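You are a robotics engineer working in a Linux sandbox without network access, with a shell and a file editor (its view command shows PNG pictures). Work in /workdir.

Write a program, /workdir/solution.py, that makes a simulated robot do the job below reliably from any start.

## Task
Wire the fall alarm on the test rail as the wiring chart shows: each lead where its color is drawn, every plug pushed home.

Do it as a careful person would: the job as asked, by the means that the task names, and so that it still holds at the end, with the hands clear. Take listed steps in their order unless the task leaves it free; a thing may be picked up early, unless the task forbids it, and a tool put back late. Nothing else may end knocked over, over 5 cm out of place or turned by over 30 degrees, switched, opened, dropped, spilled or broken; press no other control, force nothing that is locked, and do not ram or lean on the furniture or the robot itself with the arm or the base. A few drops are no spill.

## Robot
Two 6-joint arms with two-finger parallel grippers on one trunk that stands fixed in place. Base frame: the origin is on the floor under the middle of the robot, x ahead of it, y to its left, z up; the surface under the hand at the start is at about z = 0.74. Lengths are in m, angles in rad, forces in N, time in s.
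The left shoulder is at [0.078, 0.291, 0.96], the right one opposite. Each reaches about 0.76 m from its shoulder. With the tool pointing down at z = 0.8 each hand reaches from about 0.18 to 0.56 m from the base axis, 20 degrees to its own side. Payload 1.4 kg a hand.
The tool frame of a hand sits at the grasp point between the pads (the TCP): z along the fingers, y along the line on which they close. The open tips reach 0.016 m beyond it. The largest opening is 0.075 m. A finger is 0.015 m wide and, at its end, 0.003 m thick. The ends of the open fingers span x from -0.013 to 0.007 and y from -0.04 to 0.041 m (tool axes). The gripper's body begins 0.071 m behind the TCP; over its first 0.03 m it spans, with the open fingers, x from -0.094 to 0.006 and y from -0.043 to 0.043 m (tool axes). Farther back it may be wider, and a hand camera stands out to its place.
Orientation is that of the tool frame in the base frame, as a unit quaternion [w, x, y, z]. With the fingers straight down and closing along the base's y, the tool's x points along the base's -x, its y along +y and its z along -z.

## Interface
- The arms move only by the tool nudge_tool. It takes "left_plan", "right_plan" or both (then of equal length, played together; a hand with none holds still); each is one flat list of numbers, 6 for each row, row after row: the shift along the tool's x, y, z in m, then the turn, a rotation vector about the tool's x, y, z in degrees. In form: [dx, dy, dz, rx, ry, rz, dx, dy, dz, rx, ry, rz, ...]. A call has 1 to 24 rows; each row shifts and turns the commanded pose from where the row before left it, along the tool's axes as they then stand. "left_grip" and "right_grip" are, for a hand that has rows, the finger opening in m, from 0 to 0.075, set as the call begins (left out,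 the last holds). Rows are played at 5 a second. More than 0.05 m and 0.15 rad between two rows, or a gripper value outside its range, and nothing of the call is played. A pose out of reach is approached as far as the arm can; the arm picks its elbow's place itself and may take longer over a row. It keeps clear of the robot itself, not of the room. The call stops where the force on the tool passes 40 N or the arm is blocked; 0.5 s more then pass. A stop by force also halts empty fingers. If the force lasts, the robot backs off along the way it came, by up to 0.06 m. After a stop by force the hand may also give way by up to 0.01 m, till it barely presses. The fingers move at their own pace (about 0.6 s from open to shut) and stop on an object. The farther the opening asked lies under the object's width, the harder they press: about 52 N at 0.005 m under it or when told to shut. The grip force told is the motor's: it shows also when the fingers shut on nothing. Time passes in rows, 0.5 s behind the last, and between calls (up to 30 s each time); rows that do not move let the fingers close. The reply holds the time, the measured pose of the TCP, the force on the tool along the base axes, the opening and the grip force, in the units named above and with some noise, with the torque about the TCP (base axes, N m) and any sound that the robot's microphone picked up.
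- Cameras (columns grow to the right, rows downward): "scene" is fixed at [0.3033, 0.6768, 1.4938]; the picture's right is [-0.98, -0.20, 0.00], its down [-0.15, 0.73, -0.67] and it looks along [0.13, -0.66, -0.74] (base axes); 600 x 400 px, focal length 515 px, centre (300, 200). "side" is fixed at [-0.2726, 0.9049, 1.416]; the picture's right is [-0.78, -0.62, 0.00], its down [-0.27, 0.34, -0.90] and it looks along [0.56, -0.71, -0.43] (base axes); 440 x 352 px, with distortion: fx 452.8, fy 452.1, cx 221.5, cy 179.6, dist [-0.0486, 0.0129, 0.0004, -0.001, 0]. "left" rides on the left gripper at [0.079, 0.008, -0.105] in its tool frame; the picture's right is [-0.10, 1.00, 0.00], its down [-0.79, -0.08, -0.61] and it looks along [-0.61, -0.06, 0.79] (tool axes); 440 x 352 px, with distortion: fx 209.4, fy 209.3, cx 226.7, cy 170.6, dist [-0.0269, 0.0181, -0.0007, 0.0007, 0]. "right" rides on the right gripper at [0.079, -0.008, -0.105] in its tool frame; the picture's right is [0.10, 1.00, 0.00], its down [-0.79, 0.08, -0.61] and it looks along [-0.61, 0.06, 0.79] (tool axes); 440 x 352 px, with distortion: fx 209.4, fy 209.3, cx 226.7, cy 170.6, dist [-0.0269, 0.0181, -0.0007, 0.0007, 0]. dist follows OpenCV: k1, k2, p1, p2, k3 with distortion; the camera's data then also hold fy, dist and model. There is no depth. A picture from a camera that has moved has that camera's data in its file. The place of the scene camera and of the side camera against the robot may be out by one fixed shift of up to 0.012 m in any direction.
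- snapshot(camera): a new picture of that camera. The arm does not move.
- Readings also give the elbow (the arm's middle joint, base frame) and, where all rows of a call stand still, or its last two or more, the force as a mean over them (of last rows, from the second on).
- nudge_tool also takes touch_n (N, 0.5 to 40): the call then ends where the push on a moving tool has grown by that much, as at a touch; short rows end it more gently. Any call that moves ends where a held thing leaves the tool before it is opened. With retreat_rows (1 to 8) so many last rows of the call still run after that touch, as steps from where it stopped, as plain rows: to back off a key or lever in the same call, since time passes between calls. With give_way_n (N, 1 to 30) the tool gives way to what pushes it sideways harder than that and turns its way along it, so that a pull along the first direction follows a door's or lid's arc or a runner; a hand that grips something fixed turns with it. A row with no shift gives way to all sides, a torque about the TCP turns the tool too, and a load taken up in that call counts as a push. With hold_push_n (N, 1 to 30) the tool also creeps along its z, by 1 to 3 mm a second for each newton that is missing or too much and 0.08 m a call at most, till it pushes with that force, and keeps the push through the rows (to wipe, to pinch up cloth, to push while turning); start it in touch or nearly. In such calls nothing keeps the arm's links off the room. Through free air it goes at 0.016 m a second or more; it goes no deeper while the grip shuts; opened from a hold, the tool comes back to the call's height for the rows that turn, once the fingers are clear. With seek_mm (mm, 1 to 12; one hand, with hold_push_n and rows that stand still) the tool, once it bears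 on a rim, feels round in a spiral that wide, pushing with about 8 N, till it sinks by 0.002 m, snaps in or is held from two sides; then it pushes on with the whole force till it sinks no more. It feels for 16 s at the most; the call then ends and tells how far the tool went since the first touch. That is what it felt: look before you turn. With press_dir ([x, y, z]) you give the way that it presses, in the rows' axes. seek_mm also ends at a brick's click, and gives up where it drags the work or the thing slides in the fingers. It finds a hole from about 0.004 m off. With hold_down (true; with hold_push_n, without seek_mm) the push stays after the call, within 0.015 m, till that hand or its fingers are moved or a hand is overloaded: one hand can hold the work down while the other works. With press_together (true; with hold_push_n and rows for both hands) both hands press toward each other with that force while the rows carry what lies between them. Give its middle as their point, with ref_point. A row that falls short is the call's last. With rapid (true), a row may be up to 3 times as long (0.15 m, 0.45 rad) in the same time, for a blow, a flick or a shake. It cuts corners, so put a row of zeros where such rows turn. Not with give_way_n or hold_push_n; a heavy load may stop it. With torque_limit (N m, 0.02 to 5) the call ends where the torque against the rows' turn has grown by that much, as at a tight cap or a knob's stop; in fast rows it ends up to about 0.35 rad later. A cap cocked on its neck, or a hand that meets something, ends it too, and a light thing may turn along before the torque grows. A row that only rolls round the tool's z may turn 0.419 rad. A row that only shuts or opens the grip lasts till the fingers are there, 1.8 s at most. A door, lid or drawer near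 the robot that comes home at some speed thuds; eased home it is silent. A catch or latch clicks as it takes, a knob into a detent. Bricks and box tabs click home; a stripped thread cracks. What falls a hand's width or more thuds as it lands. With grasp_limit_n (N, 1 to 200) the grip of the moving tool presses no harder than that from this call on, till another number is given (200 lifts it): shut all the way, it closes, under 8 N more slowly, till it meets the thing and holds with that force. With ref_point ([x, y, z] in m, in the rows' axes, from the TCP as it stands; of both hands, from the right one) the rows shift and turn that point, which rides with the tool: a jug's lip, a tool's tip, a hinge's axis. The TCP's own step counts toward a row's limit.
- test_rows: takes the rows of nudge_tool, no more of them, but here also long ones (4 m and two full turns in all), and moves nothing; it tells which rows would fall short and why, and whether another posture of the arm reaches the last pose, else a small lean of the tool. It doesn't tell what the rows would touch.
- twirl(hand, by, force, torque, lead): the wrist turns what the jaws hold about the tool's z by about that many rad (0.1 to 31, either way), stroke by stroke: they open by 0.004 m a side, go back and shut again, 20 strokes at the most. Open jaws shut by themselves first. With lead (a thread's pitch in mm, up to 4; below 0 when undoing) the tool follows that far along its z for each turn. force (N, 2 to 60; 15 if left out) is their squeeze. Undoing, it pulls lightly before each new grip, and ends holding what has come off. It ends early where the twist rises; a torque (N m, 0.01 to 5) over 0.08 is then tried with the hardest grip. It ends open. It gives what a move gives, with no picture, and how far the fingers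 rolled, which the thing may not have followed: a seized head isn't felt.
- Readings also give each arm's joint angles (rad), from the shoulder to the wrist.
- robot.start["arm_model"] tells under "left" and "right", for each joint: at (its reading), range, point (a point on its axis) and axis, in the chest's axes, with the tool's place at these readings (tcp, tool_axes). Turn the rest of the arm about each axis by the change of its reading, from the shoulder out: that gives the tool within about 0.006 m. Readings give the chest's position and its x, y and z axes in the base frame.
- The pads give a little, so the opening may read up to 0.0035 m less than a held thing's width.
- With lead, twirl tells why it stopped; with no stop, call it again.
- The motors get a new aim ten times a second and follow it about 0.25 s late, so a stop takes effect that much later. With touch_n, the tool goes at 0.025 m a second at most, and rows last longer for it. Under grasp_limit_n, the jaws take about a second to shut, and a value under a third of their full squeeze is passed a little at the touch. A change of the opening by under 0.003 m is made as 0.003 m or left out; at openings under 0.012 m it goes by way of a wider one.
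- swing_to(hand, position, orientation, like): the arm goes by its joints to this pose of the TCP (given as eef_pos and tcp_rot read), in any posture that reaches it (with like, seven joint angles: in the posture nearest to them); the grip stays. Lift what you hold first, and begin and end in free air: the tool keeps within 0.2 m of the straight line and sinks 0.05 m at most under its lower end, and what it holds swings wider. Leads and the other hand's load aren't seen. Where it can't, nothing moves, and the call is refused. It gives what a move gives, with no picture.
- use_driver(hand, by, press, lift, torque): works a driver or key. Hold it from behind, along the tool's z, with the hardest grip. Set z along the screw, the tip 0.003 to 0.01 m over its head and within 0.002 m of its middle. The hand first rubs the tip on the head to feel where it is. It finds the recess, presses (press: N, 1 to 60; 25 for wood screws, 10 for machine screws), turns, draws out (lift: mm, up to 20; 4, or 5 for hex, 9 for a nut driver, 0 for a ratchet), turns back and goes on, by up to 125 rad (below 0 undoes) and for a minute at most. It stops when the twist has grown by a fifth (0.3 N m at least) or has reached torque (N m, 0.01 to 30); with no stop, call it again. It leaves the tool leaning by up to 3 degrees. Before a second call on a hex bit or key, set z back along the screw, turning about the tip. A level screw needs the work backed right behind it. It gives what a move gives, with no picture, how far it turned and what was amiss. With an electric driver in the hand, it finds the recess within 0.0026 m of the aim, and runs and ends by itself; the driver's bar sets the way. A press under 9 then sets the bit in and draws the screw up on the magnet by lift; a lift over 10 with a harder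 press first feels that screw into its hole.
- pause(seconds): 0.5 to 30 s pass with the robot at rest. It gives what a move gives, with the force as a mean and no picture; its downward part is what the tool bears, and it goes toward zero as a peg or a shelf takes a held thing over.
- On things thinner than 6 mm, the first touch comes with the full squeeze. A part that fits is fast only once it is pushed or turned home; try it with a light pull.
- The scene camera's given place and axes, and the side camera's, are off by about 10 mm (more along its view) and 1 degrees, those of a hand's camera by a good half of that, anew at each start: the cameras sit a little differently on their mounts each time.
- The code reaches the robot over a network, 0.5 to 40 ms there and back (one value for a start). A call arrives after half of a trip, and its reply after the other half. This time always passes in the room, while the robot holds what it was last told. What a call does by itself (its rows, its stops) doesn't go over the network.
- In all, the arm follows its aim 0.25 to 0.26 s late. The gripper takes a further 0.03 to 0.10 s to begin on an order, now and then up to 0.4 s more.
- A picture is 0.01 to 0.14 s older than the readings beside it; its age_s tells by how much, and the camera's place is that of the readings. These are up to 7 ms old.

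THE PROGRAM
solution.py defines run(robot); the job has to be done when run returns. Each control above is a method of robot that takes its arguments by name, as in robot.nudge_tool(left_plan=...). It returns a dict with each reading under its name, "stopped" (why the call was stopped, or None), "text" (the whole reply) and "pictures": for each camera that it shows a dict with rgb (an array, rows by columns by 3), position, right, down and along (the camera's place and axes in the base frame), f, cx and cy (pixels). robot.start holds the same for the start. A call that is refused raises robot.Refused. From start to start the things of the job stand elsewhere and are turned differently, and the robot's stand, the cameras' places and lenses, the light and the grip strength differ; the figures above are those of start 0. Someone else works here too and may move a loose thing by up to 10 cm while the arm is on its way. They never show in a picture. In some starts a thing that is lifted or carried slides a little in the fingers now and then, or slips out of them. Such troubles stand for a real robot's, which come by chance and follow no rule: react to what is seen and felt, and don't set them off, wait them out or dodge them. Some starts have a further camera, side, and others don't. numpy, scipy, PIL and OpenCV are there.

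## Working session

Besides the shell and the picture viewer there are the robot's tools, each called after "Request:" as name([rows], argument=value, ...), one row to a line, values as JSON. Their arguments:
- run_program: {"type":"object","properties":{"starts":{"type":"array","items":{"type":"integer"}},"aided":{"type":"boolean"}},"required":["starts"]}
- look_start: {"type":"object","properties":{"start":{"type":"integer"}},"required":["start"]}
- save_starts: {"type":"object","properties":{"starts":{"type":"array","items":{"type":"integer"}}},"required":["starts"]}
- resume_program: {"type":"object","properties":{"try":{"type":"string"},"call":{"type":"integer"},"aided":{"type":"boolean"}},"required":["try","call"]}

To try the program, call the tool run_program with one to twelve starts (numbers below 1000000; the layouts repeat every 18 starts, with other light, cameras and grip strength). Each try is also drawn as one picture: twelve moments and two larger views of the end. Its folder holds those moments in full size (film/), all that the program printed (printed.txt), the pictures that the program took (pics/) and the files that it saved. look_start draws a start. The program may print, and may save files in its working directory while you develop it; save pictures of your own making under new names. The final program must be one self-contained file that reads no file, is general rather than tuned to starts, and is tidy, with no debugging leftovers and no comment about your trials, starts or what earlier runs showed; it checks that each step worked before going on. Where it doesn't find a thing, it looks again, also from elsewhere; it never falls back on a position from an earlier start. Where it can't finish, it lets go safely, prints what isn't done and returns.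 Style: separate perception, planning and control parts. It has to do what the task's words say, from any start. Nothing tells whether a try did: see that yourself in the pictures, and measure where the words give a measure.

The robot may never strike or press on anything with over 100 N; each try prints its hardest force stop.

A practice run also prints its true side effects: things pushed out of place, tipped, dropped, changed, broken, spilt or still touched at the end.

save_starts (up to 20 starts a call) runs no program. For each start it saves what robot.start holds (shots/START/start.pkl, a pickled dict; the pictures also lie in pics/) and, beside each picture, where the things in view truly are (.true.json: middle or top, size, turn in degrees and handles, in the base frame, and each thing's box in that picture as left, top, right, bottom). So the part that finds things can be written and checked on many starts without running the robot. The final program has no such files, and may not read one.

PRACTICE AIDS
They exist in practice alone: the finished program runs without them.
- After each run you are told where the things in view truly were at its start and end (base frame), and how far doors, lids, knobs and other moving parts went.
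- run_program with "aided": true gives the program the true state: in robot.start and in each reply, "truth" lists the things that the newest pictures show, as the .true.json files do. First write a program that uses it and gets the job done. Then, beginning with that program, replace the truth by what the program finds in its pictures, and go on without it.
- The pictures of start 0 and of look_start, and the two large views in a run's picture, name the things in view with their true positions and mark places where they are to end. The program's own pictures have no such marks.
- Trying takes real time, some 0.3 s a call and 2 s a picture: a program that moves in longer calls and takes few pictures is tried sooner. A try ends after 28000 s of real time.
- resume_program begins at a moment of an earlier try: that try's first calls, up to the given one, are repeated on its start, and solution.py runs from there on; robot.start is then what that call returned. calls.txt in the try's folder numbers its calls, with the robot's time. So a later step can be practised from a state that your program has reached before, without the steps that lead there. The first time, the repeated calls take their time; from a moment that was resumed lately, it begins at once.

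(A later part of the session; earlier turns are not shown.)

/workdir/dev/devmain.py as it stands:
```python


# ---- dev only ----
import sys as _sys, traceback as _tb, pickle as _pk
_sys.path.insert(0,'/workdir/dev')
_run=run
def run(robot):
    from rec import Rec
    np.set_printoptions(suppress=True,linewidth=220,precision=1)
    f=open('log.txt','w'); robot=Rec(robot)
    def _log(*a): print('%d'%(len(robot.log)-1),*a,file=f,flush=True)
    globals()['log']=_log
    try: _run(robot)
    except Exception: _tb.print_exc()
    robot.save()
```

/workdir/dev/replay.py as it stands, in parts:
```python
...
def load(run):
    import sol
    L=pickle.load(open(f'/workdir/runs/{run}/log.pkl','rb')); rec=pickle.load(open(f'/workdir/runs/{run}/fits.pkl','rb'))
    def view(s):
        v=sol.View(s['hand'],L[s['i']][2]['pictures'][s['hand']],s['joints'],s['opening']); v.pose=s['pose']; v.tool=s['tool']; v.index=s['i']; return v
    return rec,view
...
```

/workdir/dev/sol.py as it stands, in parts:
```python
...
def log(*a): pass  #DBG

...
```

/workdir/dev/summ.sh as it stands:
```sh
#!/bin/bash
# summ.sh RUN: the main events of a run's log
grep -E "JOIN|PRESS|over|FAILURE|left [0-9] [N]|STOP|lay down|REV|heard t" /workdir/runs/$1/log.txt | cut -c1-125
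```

Request:
run_program(starts=[22,23,24,25,26,27])

```text
start 22: the program ran to its end; ended at 1020 s after 558 calls; force stops 7, the hardest at 59 N; side effects: none; picture: runs/017_start22/film.png
truly, at the start (base frame, m): blue lead middle [0.426, 0.179, 0.744]; blue plug middle [0.468, 0.05, 0.747], turned 168.0 degrees; blue plug middle [0.419, 0.06, 0.747], turned 168.0 degrees; green lead middle [0.425, 0.336, 0.743]; green plug middle [0.494, 0.223, 0.747], turned -160.0 degrees; green plug middle [0.447, 0.205, 0.747], turned -160.0 degrees; yellow lead middle [0.404, -0.227, 0.743]; yellow plug middle [0.357, -0.101, 0.747], turned 9.0 degrees; yellow plug middle [0.406, -0.094, 0.747], turned 10.0 degrees; red lead middle [0.481, 0.05, 0.743]; red plug middle [0.509, -0.082, 0.747], turned 174.0 degrees; red plug middle [0.459, -0.077, 0.747], turned 174.0 degrees; black lead middle [0.401, -0.285, 0.745]; black plug middle [0.455, -0.171, 0.747], turned -40.0 degrees; black plug middle [0.497, -0.208, 0.747], turned -36.0 degrees
truly, at the end (base frame, m): blue lead middle [0.414, 0.273, 0.76]; blue plug middle [0.53, 0.39, 0.78], turned -90.0 degrees; blue plug middle [0.529, 0.181, 0.78], turned -90.0 degrees; green lead middle [0.406, 0.216, 0.759]; green plug middle [0.53, 0.295, 0.78], turned -90.0 degrees; green plug middle [0.53, 0.135, 0.78], turned -90.0 degrees; yellow lead middle [0.409, 0.0, 0.762]; yellow plug middle [0.53, 0.089, 0.78], turned -90.0 degrees; yellow plug middle [0.53, -0.039, 0.78], turned -90.0 degrees; red lead middle [0.414, -0.145, 0.767]; red plug middle [0.53, -0.255, 0.78], turned 90.0 degrees; red plug middle [0.53, -0.085, 0.78], turned -83.0 degrees; black lead middle [0.419,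 -0.255, 0.761]; black plug middle [0.52, -0.131, 0.78], turned -90.0 degrees; black plug middle [0.52, -0.379, 0.78], turned -91.0 degrees
failures [('no longer where it was', 'blue'), ('he fingers are held up', 'red'), ('no longer where it was', 'red'), ('he fingers are held up', 'red'), ('he fingers are held up', 'red'), ('s have missed the plug', 'red'), ('s have missed the plug', 'red'), ('s have missed the plug', 'red')] {6: 1} t=1020

start 23: the program ran to its end; ended at 706 s after 387 calls; force stops 0; side effects: none; picture: runs/017_start23/film.png
truly, at the start (base frame, m): blue lead middle [0.344, 0.25, 0.743]; blue plug middle [0.37, 0.118, 0.747], turned 176.0 degrees; blue plug middle [0.32, 0.121, 0.747], turned 176.0 degrees; green lead middle [0.427, 0.416, 0.743]; green plug middle [0.439, 0.284, 0.747], turned 174.0 degrees; green plug middle [0.39, 0.289, 0.747], turned 174.0 degrees; yellow lead middle [0.258, -0.114, 0.743]; yellow plug middle [0.267, 0.018, 0.747], turned -15.0 degrees; yellow plug middle [0.316, 0.005, 0.747], turned -15.0 degrees; red lead middle [0.424, 0.205, 0.743]; red plug middle [0.459, 0.081, 0.747], turned -177.0 degrees; red plug middle [0.409, 0.078, 0.747], turned -177.0 degrees; black lead middle [0.431, -0.298, 0.743]; black plug middle [0.389, -0.183, 0.747], turned 8.0 degrees; black plug middle [0.438, -0.175, 0.747], turned 8.0 degrees
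truly, at the end (base frame, m): blue lead middle [0.376, 0.327, 0.77]; blue plug middle [0.48, 0.231, 0.78], turned -90.0 degrees; blue plug middle [0.48, 0.44, 0.78], turned -90.0 degrees; green lead middle [0.373, 0.268, 0.765]; green plug middle [0.48, 0.185, 0.78], turned -90.0 degrees; green plug middle [0.48, 0.345, 0.78], turned -90.0 degrees; yellow lead middle [0.354, 0.071, 0.76]; yellow plug middle [0.48, 0.139, 0.78], turned -90.0 degrees; yellow plug middle [0.48, 0.011, 0.78], turned -90.0 degrees; red lead middle [0.377, -0.149, 0.774]; red plug middle [0.479, -0.035, 0.78], turned -89.0 degrees; red plug middle [0.48, -0.205, 0.78], turned 90.0 degrees; black lead middle [0.384, -0.195, 0.776]; black plug middle [0.469, -0.33, 0.781], turned -91.0 degrees; black plug middle [0.47, -0.081, 0.78], turned -89.0 degrees
failures [('no longer where it was', 'green'), ('no longer where it was', 'black')] {} t=706

start 24: the program ran to its end; ended at 848 s after 475 calls; force stops 0; side effects: none; picture: runs/017_start24/film.png
truly, at the start (base frame, m): blue lead middle [0.349, 0.142, 0.743]; blue plug middle [0.338, 0.007, 0.747], turned 150.0 degrees; blue plug middle [0.295, 0.032, 0.747], turned 150.0 degrees; green lead middle [0.397, 0.259, 0.743]; green plug middle [0.45, 0.137, 0.747], turned -167.0 degrees; green plug middle [0.401, 0.126, 0.747], turned -167.0 degrees; yellow lead middle [0.261, -0.3, 0.743]; yellow plug middle [0.304, -0.174, 0.747], turned -30.0 degrees; yellow plug middle [0.348, -0.199, 0.747], turned -30.0 degrees; red lead middle [0.422, -0.064, 0.743]; red plug middle [0.445, -0.195, 0.747], turned 180.0 degrees; red plug middle [0.395, -0.195, 0.747], turned 180.0 degrees; black lead middle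 [0.457, -0.425, 0.743]; black plug middle [0.422, -0.315, 0.747], turned 19.0 degrees; black plug middle [0.469, -0.299, 0.747], turned 19.0 degrees
truly, at the end (base frame, m): blue lead middle [0.381, 0.186, 0.768]; blue plug middle [0.48, 0.081, 0.78], turned -90.0 degrees; blue plug middle [0.48, 0.29, 0.78], turned -90.0 degrees; green lead middle [0.377, 0.122, 0.76]; green plug middle [0.48, 0.035, 0.78], turned -90.0 degrees; green plug middle [0.48, 0.195, 0.78], turned -90.0 degrees; yellow lead middle [0.383, -0.13, 0.763]; yellow plug middle [0.48, -0.011, 0.78], turned -90.0 degrees; yellow plug middle [0.48, -0.139, 0.78], turned -90.0 degrees; red lead middle [0.382, -0.253, 0.761]; red plug middle [0.48, -0.355, 0.78], turned -90.0 degrees; red plug middle [0.48, -0.185, 0.78], turned -90.0 degrees; black lead middle [0.393, -0.355, 0.764]; black plug middle [0.469, -0.48, 0.78], turned -91.0 degrees; black plug middle [0.47, -0.231, 0.78], turned -89.0 degrees
failures [('close flat on the plug', 'yellow')] {} t=848

start 25: the program ran to its end; ended at 698 s after 372 calls; force stops 0; side effects: none; picture: runs/017_start25/film.png
truly, at the start (base frame, m): blue lead middle [0.266, 0.171, 0.743]; blue plug middle [0.338, 0.058, 0.747], turned -158.0 degrees; blue plug middle [0.291, 0.04, 0.747], turned -158.0 degrees; green lead middle [0.425, 0.264, 0.743]; green plug middle [0.437, 0.131, 0.747], turned 174.0 degrees; green plug middle [0.387, 0.136, 0.747], turned 174.0 degrees; yellow lead middle [0.32, -0.24, 0.743]; yellow plug middle [0.289, -0.11, 0.747], turned 2.0 degrees; yellow plug middle [0.339, -0.108, 0.747], turned 2.0 degrees; red lead middle [0.399, -0.075, 0.743]; red plug middle [0.449, -0.199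, 0.747], turned -169.0 degrees; red plug middle [0.4, -0.208, 0.747], turned -169.0 degrees; black lead middle [0.446, -0.433, 0.743]; black plug middle [0.399, -0.321, 0.747], turned 14.0 degrees; black plug middle [0.447, -0.308, 0.747], turned 14.0 degrees
truly, at the end (base frame, m): blue lead middle [0.379, 0.187, 0.769]; blue plug middle [0.48, 0.081, 0.78], turned -90.0 degrees; blue plug middle [0.48, 0.29, 0.78], turned -90.0 degrees; green lead middle [0.371, 0.119, 0.761]; green plug middle [0.48, 0.035, 0.78], turned -90.0 degrees; green plug middle [0.48, 0.195, 0.78], turned -90.0 degrees; yellow lead middle [0.363, -0.109, 0.759]; yellow plug middle [0.48, -0.011, 0.78], turned -90.0 degrees; yellow plug middle [0.477, -0.139, 0.78], turned -90.0 degrees; red lead middle [0.361, -0.25, 0.758]; red plug middle [0.48, -0.185, 0.78], turned -90.0 degrees; red plug middle [0.48, -0.355, 0.78], turned -90.0 degrees; black lead middle [0.391, -0.354, 0.766]; black plug middle [0.47, -0.479, 0.78], turned -91.0 degrees; black plug middle [0.469, -0.231, 0.781], turned -90.0 degrees
failures [('no longer where it was', 'yellow')] {} t=698

start 26: the program ran to its end; ended at 820 s after 444 calls; force stops 0; side effects: none; picture: runs/017_start26/film.png
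truly, at the start (base frame, m): blue lead middle [0.428, 0.249, 0.744]; blue plug middle [0.388, 0.122, 0.747], turned 153.0 degrees; blue plug middle [0.344, 0.146, 0.747], turned 152.0 degrees; green lead middle [0.483, 0.301, 0.743]; green plug middle [0.499, 0.169, 0.747], turned 176.0 degrees; green plug middle [0.458, 0.171, 0.748], turned -180.0 degrees; yellow lead middle [0.382, -0.152, 0.743]; yellow plug middle [0.343, -0.025, 0.747], turned 6.0 degrees; yellow plug middle [0.393, -0.019, 0.747], turned 6.0 degrees; red lead middle [0.484, 0.036, 0.743]; red plug middle [0.508, -0.095, 0.747], turned 180.0 degrees; red plug middle [0.458, -0.095, 0.747], turned 180.0 degrees; black lead middle [0.43, -0.315, 0.743]; black plug middle [0.457, -0.195, 0.747], turned -25.0 degrees; black plug middle [0.503, -0.216, 0.747], turned -25.0 degrees
truly, at the end (base frame, m): blue lead middle [0.464, 0.302, 0.766]; blue plug middle [0.53, 0.181, 0.78], turned -90.0 degrees; blue plug middle [0.53, 0.39, 0.78], turned -90.0 degrees; green lead middle [0.432, 0.252, 0.766]; green plug middle [0.53, 0.295, 0.78], turned -90.0 degrees; green plug middle [0.53, 0.135, 0.78], turned 90.0 degrees; yellow lead middle [0.409, -0.003, 0.76]; yellow plug middle [0.53, 0.089, 0.78], turned -89.0 degrees; yellow plug middle [0.53, -0.039, 0.78], turned -90.0 degrees; red lead middle [0.416, -0.156, 0.764]; red plug middle [0.53, -0.255, 0.78], turned -90.0 degrees; red plug middle [0.53, -0.085, 0.78], turned 90.0 degrees; black lead middle [0.419, -0.255, 0.761]; black plug middle [0.519, -0.131, 0.781], turned -90.0 degrees; black plug middle [0.52, -0.379, 0.78], turned -91.0 degrees
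failures [('close flat on the plug', 'red')] {} t=820

start 27: the program ran to its end; ended at 1261 s after 679 calls; force stops 5, the hardest at 51 N; side effects: none; picture: runs/017_start27/film.png
truly, at the start (base frame, m): blue lead middle [0.273, 0.148, 0.743]; blue plug middle [0.35, 0.039, 0.747], turned -155.0 degrees; blue plug middle [0.305, 0.018, 0.747], turned -155.0 degrees; green lead middle [0.449, 0.275, 0.743]; green plug middle [0.499, 0.151, 0.747], turned -169.0 degrees; green plug middle [0.45, 0.141, 0.747], turned -169.0 degrees; yellow lead middle [0.329, -0.211, 0.743]; yellow plug middle [0.302, -0.081, 0.747], turned 1.0 degrees; yellow plug middle [0.352, -0.08, 0.747], turned 1.0 degrees; red lead middle [0.399, 0.071, 0.743]; red plug middle [0.483, -0.033, 0.747], turned -152.0 degrees; red plug middle [0.439, -0.056, 0.747], turned -152.0 degrees; black lead middle [0.449, -0.384, 0.743]; black plug middle [0.438, -0.261, 0.747], turned -6.0 degrees; black plug middle [0.487, -0.266, 0.747], turned -6.0 degrees
truly, at the end (base frame, m): blue lead middle [0.437, 0.254, 0.777]; blue plug middle [0.53, 0.131, 0.78], turned -90.0 degrees; blue plug middle [0.53, 0.34, 0.78], turned -90.0 degrees; green lead middle [0.406, 0.169, 0.76]; green plug middle [0.53, 0.245, 0.78], turned -90.0 degrees; green plug middle [0.53, 0.085, 0.78], turned -90.0 degrees; yellow lead middle [0.403, -0.026, 0.761]; yellow plug middle [0.53, 0.039, 0.78], turned -90.0 degrees; yellow plug middle [0.53, -0.089, 0.78], turned -90.0 degrees; red lead middle [0.503, -0.268, 0.795]; red plug middle [0.53, -0.135, 0.78], turned -90.0 degrees; red plug middle [0.53, -0.305, 0.78], turned -90.0 degrees; black lead middle [0.432, -0.306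, 0.761]; black plug middle [0.52, -0.43, 0.78], turned -91.0 degrees; black plug middle [0.52, -0.181, 0.78], turned -89.0 degrees
failures [('no longer where it was', 'black'), ('s moved in the fingers', 'red'), ('close flat on the plug', 'red'), ('close flat on the plug', 'red'), ('s have missed the plug', 'red'), ('he fingers are held up', 'red'), ('he fingers are held up', 'red'), ('ot lie as it seemed to', 'red'), ('ot lie as it seemed to', 'red'), ('s have missed the plug', 'red'), ('ot lie as it seemed to', 'red'), ('s have missed the plug', 'red'), ('ot lie as it seemed to', 'red'), ('ot lie as it seemed to', 'red'), ('he fingers are held up', 'red'), ('s have missed the plug', 'red'), ('ot lie as it seemed to', 'red'), ('ot lie as it seemed to', 'red'), ('s have missed the plug', 'red'), ('s have missed the plug', 'red'), ('ot lie as it seemed to', 'red'), ('he fingers are held up', 'red'), ('s moved in the fingers', 'red')] {5: 1} t=1261
```

```bash
cd /workdir; cp -r src /tmp/src_v3; grep -n -A22 "JOIN yellow 5" runs/017_start25/log.txt | tail -1; awk '/JOIN yellow 5/{f=1} /JOIN/{if($0!~/yellow 5/)f=0} f' runs/017_start25/log.txt | cut -c1-130 | tail -32; grep "socket 5" runs/017_start25/log.txt; echo; dev/summ.sh 017_start22
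```

```text
308-284    held [ 0.9  0.  -0.3  0.1 -0.5 -0. ] misfit 0.17 width 0.0141
270    lying [ 7.7  2.2 -5.1  5.2 -1.6  1.3] misfit 0.30
270    correct [-1.2  1.2  9.  -0.4 -2.8 -0.4]
271    correct [ 1.8 -2.8  0.6  0.4  0.2 -0.4]
274    look right 0 [-0.  0. -0. -0. -0. -0.]
274    lying [ 4.7  1.3 -3.2  3.8 -0.2  0.8] misfit 0.41
274    hand off [ 2.6 -0.8  2.2]
276    closed 0.0141 [ 6.   0.  16.9]
278    look right 0 [-0.  0. -0. -0. -0. -0.]
278    held [-1.8 -0.1  4.9  0.2 -0.7 -0.1] misfit 0.32 width 0.0141
278    tail cover 1.00 of 140
281    look right 7 [-0.2 -0.2  0.6 -0.   0.   0.3]
281    held [-0.2  0.   0.2 -0.2 -0.6  0.1] misfit 0.08 width 0.0141
283    at -28 [-24.    5.7   4.1   1.   -1.    0.1]
284    look right 4 [ 0.8  1.1 -2.1 -0.2 -0.1 -0.6]
284    held [ 0.9  0.  -0.3  0.1 -0.5 -0. ] misfit 0.17 width 0.0141
285    at -0.019 [-20.2   1.6   0.9   0.3  -1.4   0.3] [-1.8 -0.3  0.7]
286    at -0.012 [-14.4  -2.1  -0.3   3.5  -0.2   0.3] [-1.9 -0.7  0.8]
287    look right 3 [ 0.   0.   0.5 -0.   0.1  0.2]
287    held [ 1.1  0.1 -0.4 -0.  -0.5 -0.1] misfit 0.12 width 0.0141
288    at -0.007 [-7.5  0.7  0.8  3.8 -1.1  0.2] [-1.9 -0.8  0.8]
289    at -0.004 [-6.4  1.   0.5  4.5 -1.   0.4] [-1.6 -0.4  0.9]
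290    at -0.003 [-5.7  0.8  0.8  4.6 -1.1  0.4] [-1.5 -0.2  0.8]
291    at -0.002 [-4.6 -1.   0.3  5.4 -0.7  0.4] [-1.4 -0.2  0.7]
292    at 0.008 [ 5.3  1.  -1.2  5.1 -1.   0.7] [-2.8 -0.5  0.8]
293    push 8 3 [20.7  1.9  0.4  0.1 -1.4 -0.3] [ 3.8  1.4 -1.7]
294    heard snap
294    push 20 6 [31.   1.6 -0.2  0.  -1.5 -0.2] [-5.  -2.8  0.2]
295    push 17 6 [31.1 -0.5 -0.5 -0.1 -0.9 -0.3] [-10.1  -3.3   3.1]
296   left 5 snapped
299    look right 3 [ 0.2 -1.4  1.   0.3  0.1  0.1]
299    seated? gap 2.5 fill 0.92 range 0.32
299    socket 5 0.0024999999999999996
299    socket 5 0.0024999999999999996
364    socket 5 0.001

24 JOIN green 1 [-44.1 206.7 -32. ] -70 t=43
27   over [-44.3 208.1 -32. ] -69 misfit 0.04 ('left', 40, 0, 0, 0.0)
36    tail cover 0.99 of 117
54 JOIN black 9 [ -37.  -234.6  -32. ] 55 t=108
57   over [ -37.9 -234.2  -32. ] 54 misfit 0.03 ('right', 40, 0, 0, 0.0)
66    tail cover 1.00 of 112
84 JOIN red 8 [-24.  -96.1 -32. ] -96 t=159
87   over [-25.1 -96.1 -32. ] -97 misfit 0.03 ('left', 20, 22, 0, 0.0)
99   lay down at [-140.  -30.  -32.] 0.0
106 JOIN blue 0 [-64.7  35.7 -32. ] -102 t=201
108   over [-79.7  28.3 -32. ] -86 misfit 0.03 ('left', 40, 0, 0, 0.0)
119    tail cover 1.00 of 110
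139 JOIN black 7 [ -80.9 -196.6  -32. ] 49 t=260
142   over [ -80.8 -196.7  -32. ] 49 misfit 0.03 ('right', 40, 0, 0, 0.0)
152    tail cover 1.00 of 114
171 JOIN green 3 [-91.1 190.4 -32. ] -69 t=316
174   over [-91.4 190.8 -32. ] -69 misfit 0.04 ('left', 40, 0, 0, 0.0)
184    tail cover 0.99 of 110
203 JOIN yellow 5 [-126.2 -130.3  -32. ] 100 t=376
206   over [-126.2 -130.6  -32. ] 100 misfit 0.03 ('right', 40, 0, 0, 0.0)
217    tail cover 1.00 of 116
237 JOIN red 6 [-104.5  113.1  -32. ] -57 t=441
240   over [-105.2  113.6  -32. ] -54 misfit 0.05 ('left', 40, 0, 0, 0.0)
251    tail cover 1.00 of 105
266    STOP left stopped in row 9 (left hand): the force on the tool passed its limit a [-1.8  0.9  2.5]
267    STOP left stopped in row 8 (left hand): the force on the tool passed its limit a [ 1.7 -2.3  2.6]
268    STOP left stopped in row 8 (left hand): the force on the tool passed its limit a [-0.5 -1.   3.5]
269    STOP left stopped in row 7 (left hand): the force on the tool passed its limit a [ 1.  -2.2  1.6]
270    STOP left stopped in row 8 (left hand): the force on the tool passed its limit a [ 0.7 -2.8  3.2]
271    STOP left stopped in row 8 (left hand): the force on the tool passed its limit a [-1.6 -0.8  1.1]
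272   left 6 NOT SNAPPED
275 PRESS 6 -0.001
291 JOIN blue 2 [-126.2   80.   -32. ] -96 t=541
294 FAILURE the plug is no longer where it was
294 JOIN blue 2 [-147.9   33.2  -32. ] -118 t=549
296   over [-147.2   33.8  -32. ] -118 misfit 0.04 ('left', 40, 0, 0, 0.0)
307    tail cover 1.00 of 118
324    STOP left stopped in row 14 (left hand): the force on the tool passed its limit  [-4.   0.1  4.1]
328 JOIN red 8 [-207.8 -104.3  -32. ] -106 t=607
330   over [-207.9 -104.1  -32. ] -106 misfit 0.06 ('left', 20, 0, 0, 0.0)
341 FAILURE the fingers are held up
341 JOIN yellow 4 [-215.8    9.5  -32. ] 81 t=629
344   over [-215.6    8.8  -32. ] 82 misfit 0.02 ('right', 40, 0, 0, 0.0)
355    tail cover 1.00 of 118
375 JOIN red 8 [-207.2 -104.8  -32. ] -106 t=693
379 FAILURE the plug is no longer where it was
379 JOIN red 8 [-187.8  -21.8  -32. ] -171 t=706
381   over [-187.8  -22.7  -32. ] -171 misfit 0.04 ('left', 0, -17, 0, 0.0)
391 FAILURE the fingers are held up
391 JOIN red 8 [-187.8  -21.1  -32. ] -171 t=725
394   over [-187.2  -22.5  -32. ] -171 misfit 0.04 ('left', 0, 0, 0, 0.034)
406   lay down at [-170.  -30.  -32.] -14.999999999999998
414 JOIN red 8 [-167.2  -39.9  -32. ] -22 t=769
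417   over [-167.   -41.6  -32. ] -24 misfit 0.08 ('right', 0, 0, 0, 0.034)
428 FAILURE the fingers are held up
428 JOIN red 8 [-167.6  -41.   -32. ] -23 t=794
430   over [-167.4  -40.7  -32. ] -24 misfit 0.09 ('right', 0, 6, 0, 0.034)
440 FAILURE the fingers have missed the plug
448 JOIN red 8 [-167.4  -43.9  -32. ] -20 t=822
451   over [-168.7  -40.1  -32. ] -23 misfit 0.11 ('right', 0, -6, 0, 0.034)
464 FAILURE the fingers have missed the plug
464 JOIN red 8 [-167.   -41.9  -32. ] -23 t=850
467   over [-167.   -41.9  -32. ] -23 misfit 0.07 ('right', 0, 0, 0, 0.034)
479 FAILURE the fingers have missed the plug
479 JOIN red 8 [-167.3  -41.1  -32. ] -23 t=879
482   over [-168.1  -40.5  -32. ] -23 misfit 0.08 ('right', 0, 12, 0, 0.034)
493   lay down at [-170.  -90.  -32.] 0.0
500 JOIN red 8 [-168.6 -124.8  -32. ] -71 t=920
502   over [-163.1 -128.9  -32. ] -78 misfit 0.03 ('right', 20, 0, 0, 0.0)
512   lay down at [-170. -150.  -32.] 0.0
519 JOIN red 8 [-165.2 -153.7  -32. ] -13 t=951
521   over [-165.4 -153.   -32. ] -13 misfit 0.02 ('right', 40, 0, 0, 0.0)
530    tail cover 1.00 of 119
```

```bash
cd /workdir; awk '($1>=259 && $1<=291)||($1>=320&&$1<=341)' runs/017_start22/log.txt | cut -c1-150 | grep -v "look "; (python3 dev/replay.py 017_start22 & python3 dev/replay.py 017_start27; wait) | tail -1 | cut -c1-10; python3 - <<'E'
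import pickle
L=pickle.load(open('/workdir/runs/017_start22/log.pkl','rb'))
print(L[266][2]['text'][:900])
E
```

```text
259    held [ 0.8  0.1 -0.2 -0.2 -0.2 -0. ] misfit 0.16 width 0.0142
260    at -0.007 [-10.5  -0.8  -0.7  -2.2   0.5  -0.3] [-1.8  2.2  0.5]
261    at -0.004 [-9.   0.2 -0.3 -2.3  0.4 -0.1] [-2.8  3.1  0. ]
262    at -0.003 [-9.   0.2 -0.3 -2.3  0.4 -0.1] [-2.4  3.   0.3]
263    at -0.002 [-3.4  0.7 -0.3 -2.1  0.2 -0.3] [-2.4  2.1  0.4]
264    at 0.008 [ 7.9 -0.1 -1.3 -2.5 -0.5  0.1] [-2.7  3.6 -0.5]
265    push 8 3 [23.6 -2.5  0.  -0.5 -1.3  0.3] [ 1.8 -1.6  0.6]
266    STOP left stopped in row 9 (left hand): the force on the tool passed its limit a [-1.8  0.9  2.5]
266    push 20 6 [34.   1.6  0.  -1.2 -2.   1.4] [-1.8  0.9  2.5]
267    STOP left stopped in row 8 (left hand): the force on the tool passed its limit a [ 1.7 -2.3  2.6]
267    push 20 10 [33.7  1.7 -0.1 -0.8 -1.7  1.2] [ 1.7 -2.3  2.6]
268    STOP left stopped in row 8 (left hand): the force on the tool passed its limit a [-0.5 -1.   3.5]
268    push 20 15 [34.   1.5 -0.3 -0.5 -1.9  0.7] [-0.5 -1.   3.5]
269    STOP left stopped in row 7 (left hand): the force on the tool passed its limit a [ 1.  -2.2  1.6]
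269    push 20 10 [33.6  1.3 -0.1 -0.2 -1.8  0.7] [ 1.  -2.2  1.6]
270    STOP left stopped in row 8 (left hand): the force on the tool passed its limit a [ 0.7 -2.8  3.2]
270    push 27 12 [34.1  1.9  0.1 -0.1 -1.7  0.7] [ 0.7 -2.8  3.2]
271    STOP left stopped in row 8 (left hand): the force on the tool passed its limit a [-1.6 -0.8  1.1]
271    push 33 14 [36.4  2.6  0.6 -0.4 -2.6  0.3] [-1.6 -0.8  1.1]
272   left 6 NOT SNAPPED
275    seated? gap -1.0 fill 0.90 range 0.35
275    socket 6 -0.001
275 PRESS 6 -0.001
278    lying [-3.   0.8  0.   0.7  0.1  0.3] misfit 0.13
280    lying [ 0.7  1.6 -2.7 -0.6 -2.1  0. ] misfit 0.14
280    correct [ 3.6  1.2  5.5 -0.1 -2.3  0.2]
283    lying [-1.   1.6 -1.8 -0.8 -1.2 -0.3] misfit 0.22
283    hand off [-2.   0.6 -1.7]
284    closed 0.0142 [-2.3 -0.  14.5]
285    push 8 3 [31.4 -0.2 -1.1 -1.1 -0.1 -0.1] [-3.8 -1.   4.5]
286    heard snap
286    push 20 6 [33.5  1.1 -1.  -0.9 -0.5  0.1] [-1.6 -0.1  3.6]
287    push 17 6 [33.6  0.3 -1.5 -1.3 -0.2 -0. ] [-4.4 -1.4  4.2]
288   left 6 snapped
291    seated? gap -1.0 fill 0.90 range 0.38
291    socket 6 -0.001
291 JOIN blue 2 [-126.2   80.   -32. ] -96 t=541
320    at -0.002 [-2.  -0.3  1.4 -1.6 -0.4  0.6] [-1.5  0.3  0.8]
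321    at 0.008 [ 4.7 -0.4 -2.  -0.4 -0.4 -0.5] [-2.7  0.3  0.1]
322    push 8 3 [21.9 -2.2  0.2 -0.2 -1.6 -0. ] [ 2.1 -0.6  0.8]
323    heard snap
323    push 20 6 [34.3 -0.7  0.5 -0.1 -1.7  0.4] [-5.   1.8 -0.6]
324    STOP left stopped in row 14 (left hand): the force on the tool passed its limit  [-4.   0.1  4.1]
324    push 17 6 [35.   1.   0.4  0.1 -1.6  0.3] [-4.   0.1  4.1]
325   left 2 snapped
328    seated? gap 0.5 fill 0.88 range 0.39
328    socket 2 0.0005
328 JOIN red 8 [-207.8 -104.3  -32. ] -106 t=607
330   over [-207.9 -104.1  -32. ] -106 misfit 0.06 ('left', 20, 0, 0, 0.0)
332    free [ 0.6  0.3  1.  -0.8 -9.6  0.3] misfit 0.06
332    seen [ 1.   0.1  1.1  0.   0.  -0.4] misfit 0.06
332    lying [ 1.6  0.3  0.  -1.3 -0.5  0.9] misfit 0.23
334    lying [-8.4 -0.2  8.   3.1 -0.4  0.2] misfit 0.52
334    correct [12.9 -3.2 -2.   1.1  0.8  0.2]
335    correct [-2.1  4.1 -1.1 -1.1 -0.6  0.1]
338    lying [ 1.6 -0.4 -1.9 -0.5 -1.6  1.1] misfit 0.52
338    hand off [-6.5  3.7 17.5]
341 FAILURE the fingers are held up
341 JOIN yellow 4 [-215.8    9.5  -32. ] 81 t=629
failures [
clock: 491.4
left_eef_pos: [0.5119, -0.0926, 0.7969]
left_tcp_rot: [0.353, -0.023, 0.935, -0.011]
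left_wrist_force: [-1.8, 0.9, 2.5]
left_moment: [-0.75, -0.7, -0.47]
left_grip_width: 0.0142
left_grasp_force: 59.0
left_joint angles: [0.805, 1.121, 0.0, 0.935, 0.536, 2.063, 0.712]
left_elbow: [0.239, 0.1139, 1.0751]
right_eef_pos: [0.2724, -0.4242, 0.9997]
right_tcp_rot: [0.037, -0.031, 0.999, 0.01]
right_wrist_force: [-0.4, 0.3, 0.2]
right_moment: [0.0, 0.02, -0.02]
right_grip_width: 0.0271
right_grasp_force: 0.0
right_joint angles: [-0.475, -0.005, 0.0, 1.742, 1.349, 1.517, -0.536]
right_elbow: [0.0769, -0.3078, 1.2238]
left joints allow a turn about the tool's z of: [2.793, -1.222]
chest position: [0.0001, 0.0003, 0.96]
chest axes: [[1.0, 0.0, 0.0002], [0.0, 1.0, -0.0001], [-0.0002, 0.0001, 1.0]]
stops so far: 1, the hardest at 40 N
stopped in row 9 (left hand): the force on the tool p
```

```bash
cd /workdir; ls; wc -l src/*.py; cat dev/build.sh
```

```text
__pycache__
dev
pics
runs
shots
solution.py
src
start0
v
  271 src/p1_geometry.py
  524 src/p2_perception.py
  198 src/p3_chart.py
  246 src/p5_planning.py
  135 src/p6_control.py
  440 src/p7_job.py
 1814 total
#!/bin/bash
# build.sh [dev|final]: dev -> solution.py with logging; final -> solution.py without
cd /workdir; cat src/p*.py > dev/sol.py
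if [ "$1" = dev ]; then cat dev/sol.py dev/devmain.py > solution.py; fi
if [ "$1" = final ]; then grep -v '#DBG$' dev/sol.py | sed 's/except Failure as failure:  #KEEP/except Failure:/' > solution.py; fi
python3 -m pyflakes dev/sol.py 2>/dev/null; python3 -m py_compile dev/sol.py
```

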